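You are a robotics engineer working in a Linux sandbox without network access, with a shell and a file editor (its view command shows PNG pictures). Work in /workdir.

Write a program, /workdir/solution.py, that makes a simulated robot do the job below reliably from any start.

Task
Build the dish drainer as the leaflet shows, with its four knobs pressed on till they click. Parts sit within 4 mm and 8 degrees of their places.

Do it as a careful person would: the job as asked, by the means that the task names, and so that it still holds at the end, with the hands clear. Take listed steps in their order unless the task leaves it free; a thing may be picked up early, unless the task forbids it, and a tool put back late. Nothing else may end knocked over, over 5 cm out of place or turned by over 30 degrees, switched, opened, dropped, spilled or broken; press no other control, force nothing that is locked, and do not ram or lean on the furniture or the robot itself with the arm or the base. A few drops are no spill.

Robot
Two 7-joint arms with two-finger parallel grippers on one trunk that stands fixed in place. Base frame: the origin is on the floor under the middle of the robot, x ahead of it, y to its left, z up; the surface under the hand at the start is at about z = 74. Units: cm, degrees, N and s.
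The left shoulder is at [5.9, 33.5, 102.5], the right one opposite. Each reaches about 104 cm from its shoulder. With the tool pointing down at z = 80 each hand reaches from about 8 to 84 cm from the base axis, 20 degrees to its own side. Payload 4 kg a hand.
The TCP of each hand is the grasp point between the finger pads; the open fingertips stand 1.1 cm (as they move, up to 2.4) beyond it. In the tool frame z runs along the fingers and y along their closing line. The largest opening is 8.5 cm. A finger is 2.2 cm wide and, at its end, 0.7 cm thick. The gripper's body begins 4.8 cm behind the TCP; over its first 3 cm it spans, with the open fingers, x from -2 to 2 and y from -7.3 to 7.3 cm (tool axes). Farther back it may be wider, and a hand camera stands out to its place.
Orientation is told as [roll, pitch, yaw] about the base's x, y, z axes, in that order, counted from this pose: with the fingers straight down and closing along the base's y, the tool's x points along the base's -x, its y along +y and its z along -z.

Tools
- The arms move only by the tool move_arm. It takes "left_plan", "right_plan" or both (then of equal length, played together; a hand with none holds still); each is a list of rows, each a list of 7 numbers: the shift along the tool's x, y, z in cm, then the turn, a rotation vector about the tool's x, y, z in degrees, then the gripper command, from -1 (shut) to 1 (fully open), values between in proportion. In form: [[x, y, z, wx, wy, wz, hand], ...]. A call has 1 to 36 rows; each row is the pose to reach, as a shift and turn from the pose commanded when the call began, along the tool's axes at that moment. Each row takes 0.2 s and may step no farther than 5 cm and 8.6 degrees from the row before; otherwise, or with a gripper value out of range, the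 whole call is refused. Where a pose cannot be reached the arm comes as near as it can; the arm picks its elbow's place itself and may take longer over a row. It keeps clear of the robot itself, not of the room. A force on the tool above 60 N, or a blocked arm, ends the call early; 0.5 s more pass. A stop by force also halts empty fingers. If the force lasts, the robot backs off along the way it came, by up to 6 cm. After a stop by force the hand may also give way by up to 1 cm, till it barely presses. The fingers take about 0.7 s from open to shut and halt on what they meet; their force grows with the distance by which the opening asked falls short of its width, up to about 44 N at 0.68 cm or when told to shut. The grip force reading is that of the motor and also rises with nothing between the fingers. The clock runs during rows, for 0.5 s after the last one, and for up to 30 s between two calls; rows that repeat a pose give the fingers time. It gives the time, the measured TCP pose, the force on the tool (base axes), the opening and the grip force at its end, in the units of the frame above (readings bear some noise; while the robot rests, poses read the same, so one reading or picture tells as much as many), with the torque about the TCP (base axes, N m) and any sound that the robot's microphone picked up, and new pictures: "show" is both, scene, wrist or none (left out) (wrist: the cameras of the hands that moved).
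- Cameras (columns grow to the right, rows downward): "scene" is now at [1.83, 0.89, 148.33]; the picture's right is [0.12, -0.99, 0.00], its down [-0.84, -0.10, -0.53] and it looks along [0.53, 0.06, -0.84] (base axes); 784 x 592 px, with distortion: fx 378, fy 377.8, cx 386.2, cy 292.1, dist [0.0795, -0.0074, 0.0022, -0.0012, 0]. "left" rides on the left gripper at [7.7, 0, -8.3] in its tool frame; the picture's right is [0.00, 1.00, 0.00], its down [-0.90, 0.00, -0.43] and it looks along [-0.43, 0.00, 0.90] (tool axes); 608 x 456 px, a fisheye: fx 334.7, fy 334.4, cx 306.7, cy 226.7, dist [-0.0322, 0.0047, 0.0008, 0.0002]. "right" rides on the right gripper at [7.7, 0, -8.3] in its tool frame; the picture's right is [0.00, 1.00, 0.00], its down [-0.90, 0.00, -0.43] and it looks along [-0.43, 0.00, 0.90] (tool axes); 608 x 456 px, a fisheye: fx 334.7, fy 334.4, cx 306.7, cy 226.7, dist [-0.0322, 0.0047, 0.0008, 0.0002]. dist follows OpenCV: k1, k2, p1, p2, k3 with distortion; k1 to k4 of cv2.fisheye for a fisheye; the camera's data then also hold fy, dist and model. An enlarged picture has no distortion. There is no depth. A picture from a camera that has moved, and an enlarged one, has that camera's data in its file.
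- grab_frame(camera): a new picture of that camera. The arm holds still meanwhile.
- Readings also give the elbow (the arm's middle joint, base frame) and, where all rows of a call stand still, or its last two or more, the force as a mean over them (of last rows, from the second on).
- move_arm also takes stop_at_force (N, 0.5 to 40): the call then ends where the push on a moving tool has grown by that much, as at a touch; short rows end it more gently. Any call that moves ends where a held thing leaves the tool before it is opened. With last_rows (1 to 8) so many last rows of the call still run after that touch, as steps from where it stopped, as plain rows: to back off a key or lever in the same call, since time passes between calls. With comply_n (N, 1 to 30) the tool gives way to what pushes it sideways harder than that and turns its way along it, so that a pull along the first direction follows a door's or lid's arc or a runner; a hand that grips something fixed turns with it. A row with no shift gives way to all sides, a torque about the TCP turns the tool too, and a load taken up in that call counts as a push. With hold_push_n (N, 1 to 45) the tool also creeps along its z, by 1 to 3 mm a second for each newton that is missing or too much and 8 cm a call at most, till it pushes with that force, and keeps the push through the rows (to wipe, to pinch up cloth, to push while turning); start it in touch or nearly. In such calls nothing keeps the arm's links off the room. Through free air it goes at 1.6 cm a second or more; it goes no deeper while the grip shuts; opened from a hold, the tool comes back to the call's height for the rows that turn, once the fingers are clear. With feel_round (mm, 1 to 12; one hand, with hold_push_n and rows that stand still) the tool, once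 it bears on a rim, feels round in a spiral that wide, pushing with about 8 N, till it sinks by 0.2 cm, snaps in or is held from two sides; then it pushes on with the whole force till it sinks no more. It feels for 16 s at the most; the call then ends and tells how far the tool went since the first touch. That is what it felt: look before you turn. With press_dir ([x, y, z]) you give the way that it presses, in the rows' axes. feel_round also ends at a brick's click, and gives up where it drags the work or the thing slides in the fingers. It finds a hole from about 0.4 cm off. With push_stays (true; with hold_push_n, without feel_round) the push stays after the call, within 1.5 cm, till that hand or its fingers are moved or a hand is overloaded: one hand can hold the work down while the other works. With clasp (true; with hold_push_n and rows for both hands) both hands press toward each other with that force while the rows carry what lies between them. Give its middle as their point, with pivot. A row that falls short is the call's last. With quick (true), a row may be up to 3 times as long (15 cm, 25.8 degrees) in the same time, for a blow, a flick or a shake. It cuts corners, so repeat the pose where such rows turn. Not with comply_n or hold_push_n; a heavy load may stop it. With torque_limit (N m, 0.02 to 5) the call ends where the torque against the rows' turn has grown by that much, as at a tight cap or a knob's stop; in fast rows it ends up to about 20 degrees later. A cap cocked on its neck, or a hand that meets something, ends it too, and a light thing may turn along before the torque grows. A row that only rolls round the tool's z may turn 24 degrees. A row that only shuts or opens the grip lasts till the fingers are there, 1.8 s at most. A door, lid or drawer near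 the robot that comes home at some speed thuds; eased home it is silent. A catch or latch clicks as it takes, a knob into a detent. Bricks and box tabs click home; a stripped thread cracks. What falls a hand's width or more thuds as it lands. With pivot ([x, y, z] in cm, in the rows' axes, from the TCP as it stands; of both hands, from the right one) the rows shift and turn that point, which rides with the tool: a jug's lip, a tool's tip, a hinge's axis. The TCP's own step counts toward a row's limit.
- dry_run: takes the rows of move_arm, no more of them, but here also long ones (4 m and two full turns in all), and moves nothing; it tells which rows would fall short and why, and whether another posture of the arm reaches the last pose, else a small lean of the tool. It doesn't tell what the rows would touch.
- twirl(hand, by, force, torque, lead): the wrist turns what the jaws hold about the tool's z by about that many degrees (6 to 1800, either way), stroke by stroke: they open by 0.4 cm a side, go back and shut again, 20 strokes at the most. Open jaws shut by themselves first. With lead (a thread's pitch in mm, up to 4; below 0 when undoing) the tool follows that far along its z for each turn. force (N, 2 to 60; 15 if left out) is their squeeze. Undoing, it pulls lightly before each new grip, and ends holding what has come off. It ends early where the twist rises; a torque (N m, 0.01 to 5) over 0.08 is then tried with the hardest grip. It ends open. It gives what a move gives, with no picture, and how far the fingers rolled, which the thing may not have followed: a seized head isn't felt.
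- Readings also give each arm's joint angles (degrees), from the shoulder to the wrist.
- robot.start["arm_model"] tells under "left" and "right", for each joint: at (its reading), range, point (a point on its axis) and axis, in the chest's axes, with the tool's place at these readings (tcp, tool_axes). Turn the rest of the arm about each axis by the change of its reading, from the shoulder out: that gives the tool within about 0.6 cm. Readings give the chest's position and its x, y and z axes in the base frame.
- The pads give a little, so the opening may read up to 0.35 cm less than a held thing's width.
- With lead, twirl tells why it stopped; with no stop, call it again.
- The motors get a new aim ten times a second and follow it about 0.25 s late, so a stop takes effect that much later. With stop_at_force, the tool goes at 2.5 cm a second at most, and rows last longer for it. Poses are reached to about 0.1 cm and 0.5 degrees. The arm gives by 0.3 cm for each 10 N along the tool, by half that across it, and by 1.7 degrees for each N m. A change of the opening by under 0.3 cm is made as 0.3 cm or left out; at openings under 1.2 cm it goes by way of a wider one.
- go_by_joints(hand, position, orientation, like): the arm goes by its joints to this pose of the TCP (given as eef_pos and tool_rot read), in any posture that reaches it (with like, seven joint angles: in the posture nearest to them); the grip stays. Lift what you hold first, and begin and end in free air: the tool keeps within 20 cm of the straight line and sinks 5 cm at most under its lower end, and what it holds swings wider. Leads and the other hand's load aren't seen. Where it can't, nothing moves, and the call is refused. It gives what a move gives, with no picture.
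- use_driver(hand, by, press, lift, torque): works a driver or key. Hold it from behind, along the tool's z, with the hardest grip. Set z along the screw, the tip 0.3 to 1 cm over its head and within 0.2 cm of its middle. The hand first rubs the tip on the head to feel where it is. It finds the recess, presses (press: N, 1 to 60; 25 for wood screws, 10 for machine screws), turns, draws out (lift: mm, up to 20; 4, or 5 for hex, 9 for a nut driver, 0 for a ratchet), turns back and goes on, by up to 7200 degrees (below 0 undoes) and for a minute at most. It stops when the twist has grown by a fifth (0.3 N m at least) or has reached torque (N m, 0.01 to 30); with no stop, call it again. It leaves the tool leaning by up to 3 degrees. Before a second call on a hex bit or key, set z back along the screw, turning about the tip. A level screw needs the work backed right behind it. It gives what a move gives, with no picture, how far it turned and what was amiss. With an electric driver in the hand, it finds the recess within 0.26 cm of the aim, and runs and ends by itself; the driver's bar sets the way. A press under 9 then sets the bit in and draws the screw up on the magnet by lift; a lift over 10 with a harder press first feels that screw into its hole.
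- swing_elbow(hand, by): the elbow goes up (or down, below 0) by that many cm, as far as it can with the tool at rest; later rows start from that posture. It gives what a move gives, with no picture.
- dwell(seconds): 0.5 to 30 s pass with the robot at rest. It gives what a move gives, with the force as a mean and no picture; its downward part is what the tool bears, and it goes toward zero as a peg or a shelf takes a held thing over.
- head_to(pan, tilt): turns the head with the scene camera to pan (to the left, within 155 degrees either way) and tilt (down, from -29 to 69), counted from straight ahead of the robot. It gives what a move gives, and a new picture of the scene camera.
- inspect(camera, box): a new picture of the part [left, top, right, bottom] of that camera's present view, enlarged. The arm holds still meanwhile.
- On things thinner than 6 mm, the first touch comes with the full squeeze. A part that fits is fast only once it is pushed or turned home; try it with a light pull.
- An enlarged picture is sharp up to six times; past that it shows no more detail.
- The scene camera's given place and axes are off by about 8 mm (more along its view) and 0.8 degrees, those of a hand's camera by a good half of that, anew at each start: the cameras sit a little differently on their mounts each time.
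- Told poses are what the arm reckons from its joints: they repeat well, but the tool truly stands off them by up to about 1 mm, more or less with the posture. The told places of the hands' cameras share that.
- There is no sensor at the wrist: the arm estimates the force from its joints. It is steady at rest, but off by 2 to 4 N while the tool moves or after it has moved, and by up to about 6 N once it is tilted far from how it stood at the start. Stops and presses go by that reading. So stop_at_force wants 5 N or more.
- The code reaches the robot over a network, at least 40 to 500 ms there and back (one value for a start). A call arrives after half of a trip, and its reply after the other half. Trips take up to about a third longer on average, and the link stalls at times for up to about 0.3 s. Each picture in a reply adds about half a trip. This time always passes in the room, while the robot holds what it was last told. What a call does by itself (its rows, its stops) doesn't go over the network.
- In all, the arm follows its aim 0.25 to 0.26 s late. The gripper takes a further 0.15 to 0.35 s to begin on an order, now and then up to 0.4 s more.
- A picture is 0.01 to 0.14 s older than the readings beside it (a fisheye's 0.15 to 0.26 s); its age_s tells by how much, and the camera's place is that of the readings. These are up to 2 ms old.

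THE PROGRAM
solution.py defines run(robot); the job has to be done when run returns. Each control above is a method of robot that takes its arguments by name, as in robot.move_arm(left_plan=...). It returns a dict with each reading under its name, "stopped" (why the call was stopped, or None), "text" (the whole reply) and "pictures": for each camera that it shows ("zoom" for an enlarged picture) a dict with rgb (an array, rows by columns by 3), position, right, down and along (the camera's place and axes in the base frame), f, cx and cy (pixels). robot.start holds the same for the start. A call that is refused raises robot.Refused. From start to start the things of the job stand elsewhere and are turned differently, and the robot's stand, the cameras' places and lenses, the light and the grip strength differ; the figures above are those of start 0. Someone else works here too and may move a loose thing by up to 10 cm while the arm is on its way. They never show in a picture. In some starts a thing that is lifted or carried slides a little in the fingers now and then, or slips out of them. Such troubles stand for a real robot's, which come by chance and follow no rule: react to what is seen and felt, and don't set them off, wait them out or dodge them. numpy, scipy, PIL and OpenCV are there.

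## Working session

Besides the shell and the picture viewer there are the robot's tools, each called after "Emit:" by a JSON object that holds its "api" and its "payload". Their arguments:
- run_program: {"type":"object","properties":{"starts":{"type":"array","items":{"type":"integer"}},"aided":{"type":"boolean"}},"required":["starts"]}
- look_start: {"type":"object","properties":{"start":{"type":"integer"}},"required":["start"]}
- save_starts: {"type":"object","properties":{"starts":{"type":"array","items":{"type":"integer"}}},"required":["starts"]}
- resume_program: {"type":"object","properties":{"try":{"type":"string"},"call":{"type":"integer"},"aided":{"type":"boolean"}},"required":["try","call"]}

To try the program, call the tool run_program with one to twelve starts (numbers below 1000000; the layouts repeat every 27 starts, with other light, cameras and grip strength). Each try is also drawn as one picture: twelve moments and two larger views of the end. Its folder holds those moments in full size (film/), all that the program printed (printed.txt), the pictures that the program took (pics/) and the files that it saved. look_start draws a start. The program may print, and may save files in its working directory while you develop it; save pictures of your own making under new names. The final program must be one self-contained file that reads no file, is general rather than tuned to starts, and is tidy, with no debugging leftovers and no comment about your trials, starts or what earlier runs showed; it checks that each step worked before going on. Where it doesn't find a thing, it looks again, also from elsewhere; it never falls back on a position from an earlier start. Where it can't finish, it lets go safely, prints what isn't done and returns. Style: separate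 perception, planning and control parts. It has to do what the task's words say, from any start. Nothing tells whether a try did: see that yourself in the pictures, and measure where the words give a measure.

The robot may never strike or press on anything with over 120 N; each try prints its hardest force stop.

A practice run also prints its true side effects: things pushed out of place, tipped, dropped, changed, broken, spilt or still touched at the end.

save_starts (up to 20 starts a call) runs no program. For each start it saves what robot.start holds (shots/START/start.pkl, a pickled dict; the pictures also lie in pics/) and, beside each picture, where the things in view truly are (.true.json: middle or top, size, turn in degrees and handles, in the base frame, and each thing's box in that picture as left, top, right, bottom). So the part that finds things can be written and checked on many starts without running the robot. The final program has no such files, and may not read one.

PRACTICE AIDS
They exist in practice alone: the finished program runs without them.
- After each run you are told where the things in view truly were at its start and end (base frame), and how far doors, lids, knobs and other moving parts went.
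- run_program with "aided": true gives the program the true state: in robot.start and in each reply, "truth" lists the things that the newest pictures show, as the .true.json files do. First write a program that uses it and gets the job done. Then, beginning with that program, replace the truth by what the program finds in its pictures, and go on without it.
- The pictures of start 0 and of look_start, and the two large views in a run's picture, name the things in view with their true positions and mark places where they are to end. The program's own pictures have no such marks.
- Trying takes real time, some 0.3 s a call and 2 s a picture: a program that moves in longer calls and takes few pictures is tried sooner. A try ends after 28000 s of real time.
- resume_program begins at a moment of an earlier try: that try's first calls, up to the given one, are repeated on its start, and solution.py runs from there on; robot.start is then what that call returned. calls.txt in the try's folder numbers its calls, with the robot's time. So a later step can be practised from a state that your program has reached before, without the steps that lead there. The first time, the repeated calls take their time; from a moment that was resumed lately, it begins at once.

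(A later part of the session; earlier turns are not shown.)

```bash
cd /workdir; cat src/70_rig.py src/75_looking.py
```

```text
# ======================================================================================
# Control: arms and cameras
# ======================================================================================

class Mishap(Exception):
    """A step did not go as planned; the job looks again and goes on."""


class Slipped(Mishap):
    """The part is no longer in the hand."""


class Stuck(Exception):
    """The job cannot go on."""


class Arm:
    """One arm with its gripper."""

    def __init__(self, robot, readings, side, reach):
        self.robot, self.readings, self.side, self.reach = robot, readings, side, reach
        self.opening = WIDE_OPEN
        self.held_width = None
        self.heard_click = False

    @property
    def pose(self):
        turned = Rotation.from_euler("xyz", self.readings[self.side + "_tool_rot"], degrees=True)
        return frame(self.readings[self.side + "_eef_pos"], turned.as_matrix() @ DOWN)

    @property
    def width(self):
        return self.readings[self.side + "_grip_width"]

    @property
    def joints(self):
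        return np.array(self.readings[self.side + "_joint angles"])

    def solids(self, with_camera=True):
        pads, links, body, camera = hand_solids(self.width)
        hand = pads + links + body + (camera if with_camera else Solids())
        return hand.at(self.pose) + self.reach.solids(self.joints)

    def is_at(self, pose, distance=0.5, degrees=2.0):
        return all(np.less(difference(self.pose, pose), (distance, degrees)))

    def _rows(self, poses):
        command = float(np.clip(2 * self.opening / WIDE_OPEN - 1, -1, 1))
        steps = inverse(self.pose) @ np.array(poses)
        return [[*map(float, step[:3, 3]), *map(float, rotation_vector(step[:3, :3])), command] for step in steps]

    def move(self, poses, opening=None, ask_first=False, **options):
        """Follows poses that lie a row apart, and tells whether it got through them without a stop."""
        self.opening = self.opening if opening is None else opening
        poses = list(poses)
        while poses:
            poses = straight(self.pose, poses[0], 4.5, 8.0) + poses[1:]
            rows = list(itertools.takewhile(lambda row: np.linalg.norm(row[3:6]) < 120, self._rows(poses[:36])))
            plan = {self.side + "_plan": rows}
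            if ask_first and "fall short" in self.robot.dry_run(**plan)["text"]:
                return False
            reply = self.robot.move_arm(**plan, **options)
            self.readings.update(reply)
            self.heard_click |= any(sound in str(reply.get("heard")) for sound in ("snap", "click"))
            if self.held_width and (self.width < self.held_width - 0.3 or "left the tool" in str(reply["stopped"])):
                self.held_width = None
                raise Slipped("the part slipped out of the fingers")
            if reply["stopped"]:
                return False
            poses = poses[len(rows):]
        return True

    def go(self, *poses, step=ROW_STEP, **options):
        """Goes in straight lines through these poses."""
        return self.move(through(self.pose, *poses, step=step), **options)

    def swing_to(self, joints):
        """Goes by the joints to a posture, and tells whether it got there."""
        pose = self.reach.chain(joints)[0]
        turned = Rotation.from_matrix(pose[:3, :3] @ DOWN).as_euler("xyz", degrees=True)
        with contextlib.suppress(self.robot.Refused):
            self.readings.update(self.robot.go_by_joints(hand=self.side, position=pose[:3, 3].tolist(),
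                                                         orientation=turned.tolist(), like=joints.tolist()))
        return np.abs(self.joints - joints).max() < 20

    def set_fingers(self, opening):
        self.held_width = None
        self.move([self.pose], opening)

    def press_down(self, force, rows=3, **options):
        down = [float(c) for c in -Z @ self.pose[:3, :3]]
        self.move([self.pose] * rows, hold_push_n=force, press_dir=down, **options)


class Camera:
    """The head's camera or a hand's, giving enlarged pictures of chosen places."""

    def __init__(self, robot, name, lens, arms):
        self.robot, self.name, self.lens, self.arms = robot, name, lens, arms
        self.arm = arms.get(name)
        self.told_mount = inverse(self._carrier()) @ self._told(lens)
        self.correction, self.white = np.eye(4), np.zeros(3)

    def _carrier(self):
        return self.arm.pose if self.arm else np.eye(4)

    @staticmethod
    def _told(picture):
        axes = np.array([picture["right"], picture["down"], picture["along"]], float).T
        return frame(picture["position"], Rotation.from_matrix(axes).as_matrix())

    @property
    def mount(self):
        return self.told_mount @ self.correction

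    @property
    def size(self):
        return np.array(self.lens["rgb"].shape[1::-1])

    def _pixels(self, points):
        """Where points lie in the plain picture, near enough for choosing a part to enlarge."""
        local = moved(inverse(self._carrier() @ self.mount), points)
        off_axis = np.arctan2(np.linalg.norm(local[:, :2], axis=1), local[:, 2])
        radius = off_axis if self.lens["model"] == "fisheye" else np.tan(np.minimum(off_axis, 1.1))
        radius = radius * (1 + self.lens["dist"][0] * radius ** 2)
        return unit(local[:, :2]) * radius[:, None] * self.lens["f"] + (self.lens["cx"], self.lens["cy"])

    def look(self, points, margin):
        """An enlarged picture of these points with a margin round them."""
        points = np.reshape(points, (-1, 3))
        corners = np.concatenate([points + margin * sign * axis for axis in (X, Y, Z) for sign in (-1, 1)])
        pixels = np.clip(self._pixels(corners), 0, self.size)
        half = np.minimum(np.maximum(np.ptp(pixels, axis=0), self.size / 6), self.size) / 2
        middle = np.clip((pixels.min(0) + pixels.max(0)) / 2, half, self.size - half)
        box = [int(edge) for edge in (*(middle - half), *(middle + half))]
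        picture = self.robot.inspect(camera=self.name, box=box)["pictures"]["zoom"]
        told = frame((self._carrier() @ self.told_mount)[:3, 3], self._told(picture)[:3, :3])
        in_front = sum((arm.solids(arm is not self.arm) for arm in self.arms.values()), Solids())
        return View(picture, told @ self.correction, in_front, self.white)


class Rig:
    """The robot's arms and cameras, moving about in the scene."""

    def __init__(self, robot, scene):
        self.robot, self.scene = robot, scene
        readings = dict(robot.start)
        self.arms = {side: Arm(robot, readings, side, reach) for side, reach in reaches_of(robot.start).items()}
        self.cameras = {side: Camera(robot, side, robot.start["pictures"][side], self.arms) for side in self.arms}

    def open_the_view(self):
        """Takes the hands to the sides, high over the table, and aims the head at it."""
        self.park()
        lens = self.robot.head_to(pan=0, tilt=58)["pictures"]["scene"]
        self.cameras["scene"] = Camera(self.robot, "scene", lens, self.arms)

    def travel(self, arm, pose, opening=None, part=None, solids=None, onward=()):
        """Moves a hand, with the part that it holds, clear of everything to a pose from which it can go onward."""
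        solids, width = solids or self.scene.obstacles(part), max(arm.width, opening or 0)
        load = part and moved(inverse(arm.pose), part.skin)
        path = find_path(arm.reach, arm.joints, arm.pose, pose, solids, width, load, onward)
        if path and arm.move(path, opening, ask_first=True) and arm.is_at(pose):
            return
        detour = None if part else find_swing(arm.reach, arm.joints, arm.pose, pose, solids, width, onward)
        if detour:
            up, postures, down = detour
            if (arm.move(up, opening) and all(map(arm.swing_to, postures))
                    and arm.move(down, ask_first=True) and arm.is_at(pose)):
                return
        raise Mishap("there is no free way for the hand")

    def park(self, but=None, solids=None):
        for arm in self.arms.values():
            if arm is not but and not arm.is_at(arm.reach.parking, 2, 5):
                self.travel(arm, arm.reach.parking, solids=solids)
# ======================================================================================
# Control: looking
# ======================================================================================

# The support above which a part is taken to be where it was fitted.
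CONVINCING = {HOOP: 0.5, CUP: 0.5, POST: 0.4, RAIL: 0.45, KNOB: 0.5}


class Lookout:
    """Points the cameras, and keeps the scene up to date."""
    MIDDLE, REACH = (52.0, 2.0), (38.0, 66.0)  # the part of the table that is searched

    def __init__(self, rig, scene):
        self.rig, self.scene = rig, scene
        self.first_map = None
        self.phantoms = []  # sightings on which the fingers shut in vain

    @property
    def head(self):
        return self.rig.cameras["scene"]

    @property
    def middle(self):
        return np.array([*self.MIDDLE, self.scene.level])

    def overview(self):
        return self.head.look(self.middle + np.array([(-1, -1, 0), (-1, 1, 0), (1, 0, 0)]) * (*self.REACH, 0), 0)

    def map_of(self, view):
        return TopView(view, self.middle + 1.5 * Z, self.REACH, 0.25)

    def is_new(self, shape, pose, *without):
        """Whether a pose is neither that of a known part nor one at which the fingers found nothing."""
        return all(shape.gap(pose, other.pose) > 0.8 * shape.thickness for other in self.scene.parts + self.phantoms
                   if other.shape is shape and other not in without)

    # -- At the start

    def find_board(self):
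        """Finds the board with the head's camera, whose told pose is a few cm off."""
        for aside in (0, 25, -25, 45, -45):
            middle = self.middle + aside * Y
            view = self.head.look(middle, 32)
            pose = sight_board(view, frame(middle), Solids(), (30, 20), range(0, 360, 3))
            if pose is not None:
                heading = np.degrees(np.arctan2(pose[1, 0], pose[0, 0]))
                middle = view.on_level(pose[:3, 3] - view.eye, self.scene.level)
                self.scene.board = Body(BOARD, frame(middle, rotation(heading * Z)))
                return
        raise Stuck("the board is not in sight")

    def calibrate_head(self):
        view = self.head.look(self.scene.board.skin, 4)
        found = calibrate([view], self.scene.board.pose, Solids(), 0, 0, (0.8, 0.8, 1.5))
        if found is None:
            raise Stuck("the head's camera does not make out the board")
        self.head.correction = self.head.correction @ found[0]
        self.head.white = self.head.white + shades_of_board(view, self.scene.board.pose)

    def calibrate_hand(self, arm):
        """Finds how a hand's camera sits on its mount from views of the board, and gives the board's pose."""
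        camera, board = self.rig.cameras[arm.side], self.scene.board
        solids = self.scene.obstacles() + Solids.box(frame(self.middle), (200, 200, 27))
        choices = [[pose for pose, strain in viewpoints(arm.reach, camera.mount, board.middle, distance)
                    if strain < 0.7 and angle(pose[:3, 2], -Z) < 30 and has_room(solids, [pose], WIDE_OPEN, 2.0)]
                   for distance in (36, 28)]
        visited, views = [arm.reach.parking], []
        for count in (5, 3):
            for i in range(count):
                visited.append(max(choices[i % 2] or choices[0],
                                   key=lambda pose: min(difference(pose, other)[1] for other in visited)))
            for pose in sorted(visited[-count:], key=lambda pose: arm.reach.postures(pose)[0][6]):
                with contextlib.suppress(Mishap):
                    self.rig.travel(arm, pose, solids=solids)
                    views.append(camera.look(board.skin, 2))
            found = len(views) >= 4 and calibrate(views, board.pose, Solids(), (2, 2, 0.4), 2, 0.5)
            if found:
                camera.correction = found[0]
                camera.white = np.median([shades_of_board(view, found[1]) for view in views], axis=0)
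                self.rig.park(solids=solids)
                return found[1]
        raise Stuck(f"the {arm.side} hand's camera does not make out the board")

    def calibrate_cameras(self):
        scene = self.scene
        self.find_board()
        self.calibrate_head()
        scene.leaflet = find_leaflet(self.overview(), self.middle + 20 * X, (20, 30))
        first, second = (self.calibrate_hand(arm) for arm in self.rig.arms.values())
        halfway = rotation(rotation_vector(second[:3, :3] @ first[:3, :3].T) / 2)
        scene.board.pose = frame((first[:3, 3] + second[:3, 3]) / 2, halfway @ first[:3, :3])
        scene.table.pose[2, 3] = scene.board.pose[2, 3]
        self.calibrate_head()

    def take_stock(self):
        """Finds the leaflet, the trays with what they hold, and the green parts."""
        scene, view = self.scene, self.overview()
        scene.seats = seats_on(scene.board)
        scene.leaflet = find_leaflet(view, self.middle + 20 * X, (20, 30))
        for tray in filter(None, (find_tray(shape, view, self.middle, self.REACH) for shape in (HOOP_TRAY, POST_TRAY))):
            near = self.head.look(tray.skin, 4)
            tray.pose = refine(tray.shape, tray.pose, [near], scene.solids(), (0.2, 0.2, 0), (0, 0, 0.5)).pose
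            scene.trays.append(tray)
            scene.rests += rests_on(tray)
        scene.parts = [Part(rest.shape, rest.pose, rest, examined=True) for rest in scene.rests]
        self.first_map = self.map_of(view)
        for shape in (CUP, KNOB):
            self.note_green_parts(shape, self.first_map)
        scene.bare_spots = bare_spots(self.first_map, scene)

    def note_green_parts(self, shape, top):
        """Adds the missing cups or knobs that a map shows to the scene, as seen from afar."""
        scene = self.scene
        for spot in likely_spots(shape, top, unexplained(shape, top, scene), None, scene.missing(shape)):
            view = self.head.look(spot, shape.radius + 4)
            best = locate(shape, RESTING[shape], [view], spot, 1 + shape.radius, scene.floor(spot), scene.solids())[0]
            if best.support > 0.25 and self.is_new(shape, best.pose):
                scene.parts.append(Part(shape, best.pose))

    # -- One part

    def look_closely(self, point, size, drawback, solids):
        """A hand's picture of what lies round a point, from the free direction with the least drawback."""
        around = point + np.vstack([0 * Z, 0.5 * min(size, 5) * ring(1, 1)[::4]]) + 0.5 * Z
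        obstacles, choices = self.scene.obstacles(), []
        for arm, distance in itertools.product(self.rig.arms.values(), (17 + size, 25 + size)):
            mount = self.rig.cameras[arm.side].mount
            for pose, strain in viewpoints(arm.reach, mount, point, distance):
                eye = (pose @ mount)[:3, 3]
                choices.append((strain + drawback(unit(eye - point)) + 4 * solids.hide(eye, around).mean()
                                + distance / 12 + np.dot(difference(arm.pose, pose), (0.01, 0.002)), arm, pose))
        for _, arm, pose in sorted(choices, key=lambda choice: choice[0]):
            if has_room(obstacles, [pose], WIDE_OPEN, 1.5) and pose[2, 3] > point[2] + 7:
                with contextlib.suppress(Mishap):
                    self.rig.park(but=arm)
                    self.rig.travel(arm, pose, WIDE_OPEN)
                    return self.rig.cameras[arm.side].look(point, size + 1)
        raise Mishap("no hand can look there")

    def sight(self, shape, spot, reach, *without):
        """The best sighting of a part near a spot from two or more close views, or None if it does not convince."""
        scene, size = self.scene, shape.radius + min(reach, 5)
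        solids, known = scene.solids(*without), scene.solids(*without, *scene.decks)
        views = [self.look_closely(spot, size, lambda way: angle(way, Z) / 40, solids), self.head.look(spot, size + 1)]
        expected = [part.pose for part in without] + [place.pose for place in scene.free_places(shape, *without)
                                                      if np.linalg.norm((place.pose[:3, 3] - spot)[:2]) < reach]
        sightings = [refine(shape, pose, views, solids, 0.3, 3) for pose in expected]
        for ups, floor in ways_to_lie(shape, spot, reach, scene):
            sightings += locate(shape, ups, views, spot, reach, floor, solids, known)
            sightings = best_first(s for s in sightings if self.is_new(shape, s.pose, *without))
            if sightings and sightings[0].support > CONVINCING[shape] + 0.2:
                break
        if not sightings or sightings[0].support < CONVINCING[shape] - 0.15:
            return None
        for _ in range(3):
            views.append(self.look_again(shape, sightings[0].pose, views, solids))
            sightings = best_first(refine(shape, pose, views, solids, 0.3, 4) for sighting in sightings[:3]
                                   for pose in either_way(shape, sighting.pose))
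            if sightings[0].end_seen or sightings[0].support < CONVINCING[shape] - 0.1:
                break
        best = sightings[0]
        if best.support < CONVINCING[shape] or not self.is_new(shape, best.pose, *without):
            return None
        rested = come_to_rest(shape, best.pose, scene)
        return best if rested is None else refine(shape, rested, views, solids, (0.1, 0.1, 0), (0, 0, 2))

    def look_again(self, shape, pose, views, solids):
        """A picture of a part from a new direction, which for a round part shows an end."""
        middle = moved(pose, shape.middle)
        ends = [(moved(pose, rings[-1, ::4]), pose[:3, :3] @ face) for rings, face, _ in shape.ends]

        def drawback(way):
            eye = middle + 20 * way
            to_end = min((max(angle(way, face) - 45, 0) / 10 + 6 * solids.hide(eye, lip).mean() for lip, face in ends),
                         default=0)
            return to_end + abs(min(angle(way, view.eye - middle) for view in views[:1] + views[2:]) - 45) / 20

        return self.look_closely(middle, shape.radius + 2, drawback, solids)

    def examine(self, part):
        """Measures a part from near by; one that is not there is struck from the scene."""
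        sighting = self.sight(part.shape, part.middle, 3, part)
        if sighting:
            self.scene.settle(part, sighting.pose)
        else:
            self.scene.parts.remove(part)

    def confirm(self, part, views, shifts, turns):
        """Corrects a part's pose from pictures, and tells whether they show it there."""
        sighting = refine(part.shape, part.pose, views, self.scene.solids(part), shifts, turns)
        shown = sighting.support >= CONVINCING[part.shape] - 0.1
        if shown:
            self.scene.settle(part, sighting.pose)
        return shown

    def searches(self, shape, near):
        """Lists of spots where a missing part may be: by the head's camera, then by the hands' all over the table."""
        def spots(view, earlier, count):
            top = self.map_of(view)
            return likely_spots(shape, top, unexplained(shape, top, scene, earlier), near, count)

        scene = self.scene
        self.rig.park()
        seen = spots(self.overview(), self.first_map, 5)
        if near is None:
            yield seen
        else:
            yield seen[:2] + [near] + seen[2:] if shape in GREEN_SHAPES else [near] + seen
        points = [scene.board.middle + (x, y, 0) for x in (-10, 10) for y in (0, -18, 18, -40, 40)]
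        if near is not None:
            points = sorted([np.array([*near[:2], scene.level + 2])] + points, key=lambda p: np.linalg.norm(p - near))
        for point in points:
            with contextlib.suppress(Mishap):
                yield spots(self.look_closely(point, 16, lambda way: angle(way, Z) / 20, scene.solids()), None, 2)

    def find(self, shape, near):
        """Searches for a missing part, and adds it to the scene."""
        tried = []
        for spots in self.searches(shape, near):
            sightings = []
            for spot in spots:
                if all(np.linalg.norm((spot - other)[:2]) > 3 for other in tried):
                    tried.append(spot)
                    with contextlib.suppress(Mishap):
                        sightings += filter(None, [self.sight(shape, spot, min(shape.radius + 3, 9))])
                if any(sighting.support > CONVINCING[shape] + 0.15 for sighting in sightings):
                    break
            if sightings:
                self.scene.parts.append(Part(shape, max(sightings, key=lambda sighting: sighting.support).pose))
                return self.scene.settle(self.scene.parts[-1], self.scene.parts[-1].pose)
        raise Stuck(f"a {shape.name} is nowhere to be seen")

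    # -- Keeping track

    def follow_board(self):
        """Corrects the poses of the board and of what is built on it."""
        board, solids = self.scene.board, self.scene.solids(self.scene.board)
        view = self.head.look(board.skin, 2)
        view.doubt = 0
        sighting = refine(BOARD, board.pose, [view], solids, (0.2, 0.2, 0), (0, 0, 0.5))
        if sighting.support < 0.5:
            self.rig.park()
            view = self.head.look(board.skin, 12)
            rough = search(BOARD, turned_about(board.pose, range(-45, 46, 2)), view, 12, 1)[0]
            sighting = refine(BOARD, rough, [view], Solids(), (0.3, 0.3, 0), (0, 0, 1))
        if sighting.support >= 0.5:
            self.scene.move_board(sighting.pose)

    def follow_cups(self):
        """Loose cups may have been moved, and they are tall enough to be in the hands' way."""
        loose = [cup for cup in self.scene.of_shape(CUP) if not cup.place]
        for cup in loose:
            view = self.head.look(cup.skin, 2)
            sighting = Sighting.of(CUP, cup.pose, [view], self.scene.solids(cup))
            if sighting.seen > 0.3 and refine(CUP, cup.pose, [view], self.scene.solids(cup), 0.2, 1).support < 0.4:
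                self.scene.parts.remove(cup)
        if self.scene.missing(CUP):
            self.note_green_parts(CUP, self.map_of(self.overview()))

    def review(self, near=None):
        """Checks the parts round a point, or all built-in ones; those that do not show are to be examined."""
        scene = self.scene
        self.rig.park()
        self.follow_board()
        of_board = [camera.look(scene.board.skin + 5 * Z, 6) for camera in self.rig.cameras.values()]
        for part in scene.parts:
            if part.place in scene.seats if near is None else np.linalg.norm((part.skin - near)[:, :2], axis=1).min() < 14:
                views = of_board if part.place in scene.seats else [self.head.look(part.skin, 2)]
                examined = part.examined
                part.examined = self.confirm(part, views, 0.15, 1.0) and examined
```

```bash
cd /workdir; cat src/80_handling.py src/90_job.py; cat dev/hooks.py
```

```text
# ======================================================================================
# Control: handling the parts
# ======================================================================================

class Carry:
    """One hand takes a part and sets it down in a place."""
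    TRIES = 4

    def __init__(self, leg, rig, lookout, planner):
        self.leg, self.rig, self.lookout, self.planner = leg, rig, lookout, planner
        self.scene, self.part, self.grip = rig.scene, leg.part, leg.grip
        self.arm, self.camera = rig.arms[leg.side], rig.cameras[leg.side]
        self.held = inverse(leg.grip.tool)  # the part's pose in the tool frame

    def run(self):
        part, leg = self.part, self.leg
        part.pose = leg.pick.pose
        self.rig.park(but=self.arm)
        self.approach()
        origin = part.place or Place(part.shape, self.scene.table, inverse(self.scene.table.pose) @ part.pose)
        pick = dataclasses.replace(leg.pick, pose=part.pose)
        self.take()
        try:
            self.deliver(leg.place, leg.put)
        except Slipped:
            raise
        except Mishap:
            self.shun(leg.put, 6)
            self.give_up(origin, pick)
            part.examined = False
            raise

    def shun(self, hold, cost):
        self.planner.shunned.append((self.arm.side, hold.pose @ self.grip.tool, cost))

    def track(self):
        self.part.pose = self.arm.pose @ self.held

    def tool_for(self, pose):
        return pose @ inverse(self.held)

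    def look_at_part(self, shifts, turns):
        """Measures the part from the hand, and gives up the carry if it is not where it was."""
        part, before = self.part, self.part.pose
        views = [self.camera.look(part.skin, 2), self.lookout.head.look(part.skin, 2)]
        views[0].doubt = 0.01
        if not self.lookout.confirm(part, views, shifts, turns) or part.shape.gap(part.pose, before) > 0.8:
            part.examined = False
            raise Mishap(f"the {part.shape.name} is not where it was")

    def approach(self):
        """Brings the open fingers round the part."""
        arm, part = self.arm, self.part
        try:
            self.rig.travel(arm, self.tool_for(part.pose) @ shift(0, 0, -APPROACH), self.leg.pick.opening,
                            onward=self.leg.onward)
        except Mishap:
            self.shun(self.leg.pick, 6)
            raise
        self.look_at_part((0.25, 0.25, 0.04), (0.3, 0.3, 1.0))
        tool = self.tool_for(part.pose)
        try:
            arm.go(tool @ shift(0, 0, 1.5 - APPROACH))
            arm.go(tool, step=0.5, stop_at_force=10)
            if not arm.is_at(tool, 0.35):
                self.shun(self.leg.pick, 4)
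                part.examined = False
                raise Mishap("the fingers met something on their way")
            if not part.place:
                self.look_at_part((0.15, 0.15, 0.04), 0.3)
        except Mishap:
            self.back_off()
            raise

    def back_off(self):
        self.arm.go(self.arm.pose @ shift(0, 0, -APPROACH))

    def withdraw(self):
        """Takes the hand away from a part that has slipped out of it."""
        self.arm.set_fingers(self.leg.pick.opening)
        self.arm.go(self.arm.reach.leaned_into_reach(raised(self.arm.pose, 12)), step=2.0)

    def take(self):
        """Shuts the fingers on the part and lifts it out."""
        arm, part, pick = self.arm, self.part, self.leg.pick
        start = arm.pose
        arm.set_fingers(0)
        if -0.35 < arm.width - self.grip.width < 0.25:
            arm.held_width, part.place = arm.width, None
            self.held[[0, 2], 3] = (inverse(arm.pose) @ part.pose)[[0, 2], 3]
            lifted = arm.go(pick.lift(LIFT) @ start, step=0.5, stop_at_force=14)
            if lifted:
                return self.track()
            arm.go(start, step=0.5, stop_at_force=8)
        elif arm.width < 0.3:
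            self.lookout.phantoms.append(Body(part.shape, part.pose))
        arm.set_fingers(pick.opening)
        self.back_off()
        self.shun(pick, 4)
        part.examined = False
        raise Mishap(f"the {part.shape.name} could not be taken")

    def measure_in_hand(self, place):
        """Measures how the part sits in the hand, and gives the poses of the holder and of the posts below."""
        arm, part = self.arm, self.part
        posts = [self.scene.occupant(pin) for pin in place.pins]
        bodies = [part, place.holder, *posts] if place.depth else [part]
        pivot = frame(moved(part.pose, self.grip.anchor), arm.pose[:3, :3])
        guesses = [Guess(part.shape, part.pose, (0.2, 0.03, 0.35), 2.5 if part.shape is HOOP else (0.4, 2, 0.4), pivot)]
        guesses += [Guess(body.shape, body.pose, (0.12, 0.12, 0.04), (0, 0, 0.2)) for body in bodies[1:2]]
        guesses += [Guess(POST, post.pose, (0.1, 0.1, 0.04), (1, 1, 0)) for post in posts]
        points = np.vstack([part.skin, raised(place.pose, -2)[:3, 3]])
        views = [camera.look(points, 3) for camera in self.rig.cameras.values()]
        views[list(self.rig.cameras).index(arm.side)].doubt = 0.01
        sightings = measure(guesses, views, self.scene.solids(*bodies))
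        if sightings[0].support < CONVINCING[part.shape]:
            guesses[0] = Guess(part.shape, part.pose, (0.6, 0.05, 0.6), (4 if part.shape is HOOP else 0.5, 10, 1), pivot)
            sightings = measure(guesses, views, self.scene.solids(*bodies))
        if sightings[0].support >= CONVINCING[part.shape] - 0.1:
            self.held = inverse(arm.pose) @ sightings[0].pose
            self.track()
        return [sighting.pose for sighting in sightings[1:]] or [place.holder.pose]

    def deliver(self, place, hold):
        """Carries the part to a place, puts it in and lets go."""
        arm, spin = self.arm, inverse(place.pose) @ hold.pose
        hover = hold.lift(HOVER) @ hold.pose
        self.rig.travel(arm, self.tool_for(hover), part=self.part, onward=[self.tool_for(hold.pose)])
        for attempt in range(self.TRIES):
            self.track()
            holder, *posts = self.measure_in_hand(place)
            aside = frame(rotation(120 * attempt * Z) @ X * (0.12 if attempt > 1 else 0))
            if self.insert(place, aside @ holder @ place.offset @ spin, [aside @ post for post in posts]):
                return self.let_go(hold)
            arm.go(self.tool_for(hover), step=1.0)
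        raise Mishap(f"the {self.part.shape.name} does not go in")

    def insert(self, place, seated, posts):
        """Lowers the part till it bears, feeling for the hole if need be, and tells whether it is home."""
        arm, shape = self.arm, self.part.shape

        def short():
            self.track()
            return self.part.middle[2] - moved(seated, shape.middle)[2]

        way = [self.tool_for(pose) for pose in way_in(shape, seated, place.depth, posts)]
        arm.heard_click = False
        arm.go(way[0], step=1.0)
        arm.go(*way[1:], step=0.25, stop_at_force=8)
        if short() > 0.65 * place.depth > 0 and shape is not RAIL:
            arm.press_down(10, feel_round=4)
        if shape is KNOB and posts and short() < 0.9:
            for force in (12, 30):
                arm.press_down(force)
            self.part.clicked = arm.heard_click
            return True
        if 0.3 < short() < 0.65 * place.depth:
            arm.press_down(12, comply_n=2)
        return short() < (0.35 if place.depth else 0.8)

    def let_go(self, hold):
        """Opens the fingers, backs off and checks where the part has come to stand."""
        self.track()
        part = self.part
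        self.arm.set_fingers(hold.opening)
        self.back_off()
        views = [self.camera.look(part.skin, 2), self.lookout.head.look(part.skin, 2)]
        part.examined = self.lookout.confirm(part, views, 0.2, 1.5)
        rested = None if part.place else come_to_rest(part.shape, part.pose, self.scene)
        part.pose = part.pose if rested is None else rested

    def give_up(self, origin, pick):
        """Takes the part back to where it came from, or else lowers it till it bears and lets it go."""
        self.track()
        try:
            self.deliver(origin, pick)
        except Slipped:
            raise
        except Mishap:
            self.arm.go(raised(self.arm.pose, self.scene.level - self.part.skin[:, 2].min()), step=0.5, stop_at_force=8)
            self.let_go(pick)


def press_home(knob, rig, planner):
    """Presses a knob that sits on its pin down with the shut fingers."""
    top = moved(knob.pose, KNOB_HEIGHT * Z) + (fingertip_reach(0) + 1.5) * Z
    tools = np.array([tool_pose(top, 0 * X, heading) for heading in range(0, 360, 15)])
    choices = [(cost, side, tool) for side in rig.arms for cost, tool in zip(planner.effort(side, tools), tools)
               if np.isfinite(cost) and has_room(rig.scene.obstacles(), [tool], 0)]
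    if not choices:
        raise Stuck("no hand reaches a knob from above")
    _, side, tool = min(choices, key=lambda choice: choice[0])
    arm = rig.arms[side]
    rig.park(but=arm)
    rig.travel(arm, raised(tool, 2), 0)
    arm.heard_click = False
    arm.go(tool)
    arm.go(raised(tool, -2.2), step=0.25, stop_at_force=8)
    for force in (20, 38):
        arm.press_down(force)
    top_height = arm.pose[2, 3] - fingertip_reach(0)
    arm.go(raised(tool, 4))
    knob.clicked = arm.heard_click or abs(top_height - moved(knob.place.pose, KNOB_HEIGHT * Z)[2]) < 0.2
    knob.examined = knob.clicked
# ======================================================================================
# Control: the job
# ======================================================================================

class Job:
    """Follows the leaflet step by step, and puts right what goes wrong on the way."""
    TABLE_HEIGHT = 74.0  # roughly; it is measured with the board
    MOST_ACTIONS = 110

    def __init__(self, robot):
        self.scene = Scene(self.TABLE_HEIGHT)
        self.rig = Rig(robot, self.scene)
        self.lookout = Lookout(self.rig, self.scene)
        self.planner = Planner(self.scene, {side: arm.reach for side, arm in self.rig.arms.items()})
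        self.lost_near = {}    # for a shape, where a part of it was last known to be
        self.trapped = None    # the part for which others are being moved away
        self.cleared = set()   # the steps before which the knobs have been given room

    def survey(self):
        self.rig.open_the_view()
        self.lookout.calibrate_cameras()
        self.lookout.take_stock()

    def build(self):
        for _ in range(self.MOST_ACTIONS):
            with contextlib.suppress(Mishap):
                if self.advance():
                    return
        raise Stuck("too much has gone wrong")

    def advance(self):
        """Does the next thing that is due, and tells whether the drainer is finished."""
        scene = self.scene
        unfinished = scene.unfinished()
        doubtful = [part for part in scene.parts if part.place in scene.seats and not part.examined]
        if doubtful:
            return self.examine(doubtful[0])
        if not unfinished:
            self.lookout.review()
            return not scene.unfinished() and all(part.examined for part in scene.parts)
        self.lookout.follow_cups()
        self.lookout.follow_board()
        if self.trapped in scene.parts:
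            return self.free(self.trapped)
        shape = unfinished[0].shape
        seats = [seat for seat in unfinished if seat.shape is shape]
        parts = [part for part in scene.of_shape(shape) if part.place not in scene.seats]
        if any(map(scene.occupant, seats)):
            return press_home(next(filter(None, map(scene.occupant, seats))), self.rig, self.planner)
        if scene.missing(shape):
            return self.lookout.find(shape, self.lost_near.get(shape))
        if not all(part.examined for part in parts):
            return self.examine(next(part for part in parts if not part.examined))
        if shape in (POST, RAIL) and shape not in self.cleared:
            return self.free_knobs(shape)
        leg = self.planner.next_leg(parts, seats)
        return self.carry(leg) if leg else self.make_room(parts)

    def examine(self, part):
        self.lost_near[part.shape] = part.middle
        self.lookout.examine(part)

    def carry(self, leg):
        """Carries out a leg, once its part has been seen from near by."""
        part = leg.part
        if not part.examined:
            return self.examine(part)
        carry = Carry(leg, self.rig, self.lookout, self.planner)
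        try:
            carry.run()
        except Slipped:
            carry.track()
            self.scene.parts.remove(part)
            self.lost_near[part.shape] = moved(fallen(part.shape, part.pose, self.scene.solids()), part.shape.middle)
            carry.withdraw()
            self.lookout.review(part.middle)

    def free_knobs(self, shape):
        """Moves a knob away that the drainer's frame would put out of reach."""
        board = self.scene.board
        for knob in self.scene.of_shape(KNOB):
            if board.solids.distance(knob.skin, 9).min() < 6:
                if not knob.examined:
                    return self.examine(knob)
                leg = self.planner.hemmed_in(knob) and self.planner.aside(knob, board.skin, 8)
                if leg:
                    return self.carry(leg)
        self.cleared.add(shape)

    def make_room(self, parts):
        """No part can go to its seat as things lie: picks one that other parts keep from being taken."""
        self.trapped = next((part for part in parts if self.planner.blockers(part)), None)
        if self.trapped is None:
            raise Stuck(f"no hand can bring a {parts[0].shape.name} to its place")

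    def free(self, part):
        """Takes a trapped part out to a free place, or else one of the parts that are in the way."""
        leg = self.planner.aside(part, part.skin, 6)
        if leg:
            self.carry(leg)
            self.trapped = None if part.shape.gap(part.pose, leg.pick.pose) > 2 else part
            return
        legs = (self.planner.aside(blocker, part.skin, 8) for blocker in self.planner.blockers(part))
        leg = next(filter(None, legs), None)
        if leg is None:
            raise Stuck(f"a {part.shape.name} lies where no hand can take it")
        self.carry(leg)

    def finish(self, trouble):
        """Leaves the hands empty and clear, and tells what is not done."""
        with contextlib.suppress(Mishap):
            self.rig.park()
        undone = collections.Counter(seat.shape.name for seat in self.scene.unfinished())
        if trouble:
            listed = ", ".join(f"{count} x {name}" for name, count in undone.items()) or "the whole drainer"
            print(f"Stopped because {trouble}. Not done: {listed}.")
        else:
            print("The drainer is built, and its four knobs have clicked.")


def run(robot):
    job, trouble = Job(robot), None
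    try:
        job.survey()
        job.build()
    except (Stuck, Mishap, robot.Refused) as error:
        trouble = error
    job.finish(trouble)
# ---- DEV ONLY: logging, truth comparison, state dumps, injected drops
import pickle,time,builtins,os,traceback,json
CFG=dict(save_views=True,drops=None,state=None,stop_after=None)
#CFG
np.set_printoptions(precision=2,suppress=True,linewidth=200)
def log(*a):
    with open('out.txt','a') as f: builtins.print(f'{TAP.n:4d} {time.time()-TAP.t0:5.0f}',' '*TAP.depth,*a,file=f)
SHAPES={s.name:s for s in (TABLE,BOARD,HOOP_TRAY,POST_TRAY,LEAFLET,HOOP,CUP,POST,RAIL,KNOB)}
class Pk(pickle.Pickler):
    def persistent_id(s,o):
        if isinstance(o,Shape): return ('shape',o.name)
        if isinstance(o,Tap): return ('tap',)
        if isinstance(o,type) and globals().get(o.__name__) is o: return ('cls',o.__name__)
class Upk(pickle.Unpickler):
    def persistent_load(s,p): return SHAPES[p[1]] if p[0]=='shape' else TAP if p[0]=='tap' else globals()[p[1]]
class Tap:
    def __init__(s,robot): s.r=robot; s.start=robot.start; s.Refused=robot.Refused; s.n=0; s.t0=time.time(); s.depth=0; s.truth=[]; s.pic=None; s.drop=None; s.dropped=set(); s.rng=np.random.default_rng([CFG.get('seed',0),int(abs(robot.start['left_eef_pos'][0])*1000)])
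    def __getattr__(s,name):
        f=getattr(s.r,name)
        def g(**kw):
            r=f(**kw); s.n+=1
            if r.get('truth'): s.truth=r['truth']
            if name=='inspect': s.pic=r['pictures']['zoom']
            ex=[l[:170] for l in r['text'].split('\n') if not l.startswith(('left_','right_','time','chest','head','truth','hardest','stops so','left joints','right joints'))]
            if 'leant' in r['text']: builtins.print('LEANT',s.n)
            if name!='inspect' and ('leant' in r['text'] or r.get('stopped') or 'short' in r['text'] or r.get('heard') or 'hold_push_n' in kw):
                sd='left' if 'left_plan' in kw else 'right'; log('  >',name,{k:v for k,v in kw.items() if 'plan' not in k and k!='press_dir'},r.get(sd+'_eef_pos'),r.get(sd+'_wrist_force'),ex)
            return r
        return g
NAMES={'hoop':'plate hoop','cup':'cutlery cup','post':'corner post','rail':'side rail','knob':'post knob','board':'drip board'}
def sp(shape,pose):
    m=moved(pose,shape.middle); s=f"{shape.name} {m} tilt {angle(pose[:3,2],Z):.1f}"
    T=[t for t in TAP.truth if t['name']==NAMES.get(shape.name)]
    if T:
        t=min(T,key=lambda t:np.linalg.norm(m-t['centre'])); s+=f" [err {m-t['centre']} t{t['tilt']}]"
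    return s
def fmt(o):
    if isinstance(o,Body): return sp(o.shape,o.pose)+(' placed' if getattr(o,'place',None) else '')
    if isinstance(o,Sighting): return f"S({o.pose[:3,3]} up {o.pose[2,:3]} sup {o.support:.2f} ev {o.evidence:.0f} seen {o.seen:.1f})"
    if isinstance(o,Leg): return f"Leg({fmt(o.part)} {o.side} grip {GRIPS[o.part.shape].index(o.grip)} tilt {angle((o.pick.pose@o.grip.tool)[:3,2],-Z):.0f}/{angle((o.put.pose@o.grip.tool)[:3,2],-Z):.0f} -> {o.put.pose[:3,3]} d{o.place.depth} cost {o.cost:.1f})"
    if isinstance(o,Shape): return o.name
    if isinstance(o,(list,tuple)) and o and isinstance(o[0],Sighting): return ' '.join(map(fmt,o[:3]))
    if isinstance(o,(bool,np.bool_,float,str)) or (isinstance(o,np.ndarray) and o.size==3): return str(o)
    return ''
def trace(owner,name,before=True,after=None):
    f=getattr(owner,name) if owner else globals()[name]
    def g(*a,**k):
        if before: log(name,*filter(None,map(fmt,a)))
        TAP.depth+=1
        try: r=f(*a,**k)
        except Exception as e:
            TAP.depth-=1
            if not getattr(e,'logged',0): log(name,'!!',type(e).__name__,e); e.logged=1
            raise
        TAP.depth-=1
        t=after(r,*a) if after else fmt(r)
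        if t: log(name,'=',t)
        return r
    setattr(owner,name,g) if owner else globals().__setitem__(name,g)
def dump(name,o):
    os.makedirs('d',exist_ok=True)
    with open(f'd/{name}.pkl','wb') as f: Pk(f).dump(o)
_look=Camera.look
def look(s,points,margin):
    v=_look(s,points,margin); v.n=TAP.n; v.cam=s.name
    if CFG['save_views']:
        os.makedirs('d',exist_ok=True); cv2.imwrite(f'd/v{TAP.n}.jpg',TAP.pic['rgb'][...,::-1],[1,95])
        dump(f'v{TAP.n}',dict(pic={k:x for k,x in TAP.pic.items() if k!='rgb'},pose=v.pose,S=v.robot_solids,white=s.white,cam=s.name,truth=TAP.truth,parts=[(p.shape,p.pose) for p in JOB.scene.parts]))
    return v
Camera.look=look
_measure=measure; LAST=[]
def measure(g,v,s):
    r=_measure(g,v,s); LAST[:]=[(q,x) for q,x in zip(g,r)]; return r
def last(): return ' | '.join(f"{q.shape.name} {q.value*q.spread} sup {x.support:.2f} seen {x.seen:.1f}" for q,x in LAST)
for o,n in ((Lookout,'find'),(Lookout,'sight'),(Lookout,'review'),(Job,'carry'),(Carry,'give_up'),(None,'press_home'),(Job,'make_room'),(Job,'free')): trace(o,n)
trace(None,'locate',False,lambda r,*a:f"{a[0].name} {len(a[1])} views {[v.n for v in a[2]]} {fmt(r)}")
trace(Lookout,'examine',True,lambda r,s,p:fmt(p) if p in s.scene.parts else 'gone')
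trace(Lookout,'confirm',False,lambda r,s,p,*a:f"{r} {fmt(p)} {last()}")
trace(Carry,'measure_in_hand',False,lambda r,s,p:f"{fmt(s.part)} {last()}")
trace(Carry,'insert',False,lambda r,s,p,seated,posts:f"{r} off {s.part.middle-moved(seated,s.part.shape.middle)} click {s.part.clicked}")
trace(Carry,'take',False,lambda r,s:f"width {s.arm.width}")
trace(None,'find_swing',False,lambda r,*a:f'from {a[1].round()} to {r and r[1][-1].round()} stages {r and len(r[1])}')
trace(Job,'advance',False,lambda r,*a:'')
trace(Lookout,'take_stock',False,lambda r,s:'\n   '.join(fmt(b) for b in [s.scene.board,s.scene.leaflet,*s.scene.trays,*s.scene.of_shape(CUP),*s.scene.of_shape(KNOB)] if b)+f' bare {len(s.scene.bare_spots)}')
_move=Arm.move
def move(s,poses,opening=None,ask_first=False,**k):
    poses=list(poses); d=TAP.drop
    if d and s.held_width and ask_first:
        TAP.drop=None; i=min(int(d*len(poses)),len(poses)-1)
        if not _move(s,poses[:i+1],opening,ask_first,**k): return False
        w=s.held_width; s.held_width=None; _move(s,[s.pose]*2,w+1.5); _move(s,[s.pose]*3,0); log('!! DROP at',s.pose[:3,3],f'{d:.2f}'); raise Slipped('injected')
    return _move(s,poses,opening,ask_first,**k)
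Arm.move=move
_crun=Carry.run
def crun(s):
    sh=s.part.shape.name; TAP.drop=None
    if CFG['drops'] and sh not in TAP.dropped and TAP.rng.random()<CFG['drops'].get(sh,0): TAP.drop=TAP.rng.uniform(.01,1.15)
    d=TAP.drop
    try: _crun(s)
    finally:
        if d and not TAP.drop: TAP.dropped.add(sh)
Carry.run=crun
_adv=Job.advance
def advance(s):
    fm,ef=s.lookout.first_map,s.planner.efforts; s.lookout.first_map=None; s.planner.efforts={}; dump(f's{TAP.n}',s); s.lookout.first_map=fm; s.planner.efforts=ef
    if not os.path.exists('d/map.pkl'): dump('map',fm)
    if CFG['stop_after'] and CFG['stop_after'](s): raise Stuck('dev stop')
    return _adv(s)
Job.advance=advance
_init=Job.__init__
def init(s,robot):
    global JOB; JOB=s
    if not CFG['state']: return _init(s,robot)
    run_,n=CFG['state']; s.__dict__=Upk(open(f'/workdir/runs/{run_}/d/s{n}.pkl','rb')).load().__dict__; TAP.n=n
    s.lookout.first_map=Upk(open(f'/workdir/runs/{run_}/d/map.pkl','rb')).load(); Job.survey=lambda s:None
Job.__init__=init
_run=run
def run(robot):
    global TAP; TAP=Tap(robot)
    try: _run(TAP)
    except Exception: log(traceback.format_exc()); builtins.print('CRASH',traceback.format_exc()[-300:])
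    log('END')
    builtins.print('calls',TAP.n,'secs',round(time.time()-TAP.t0))
```

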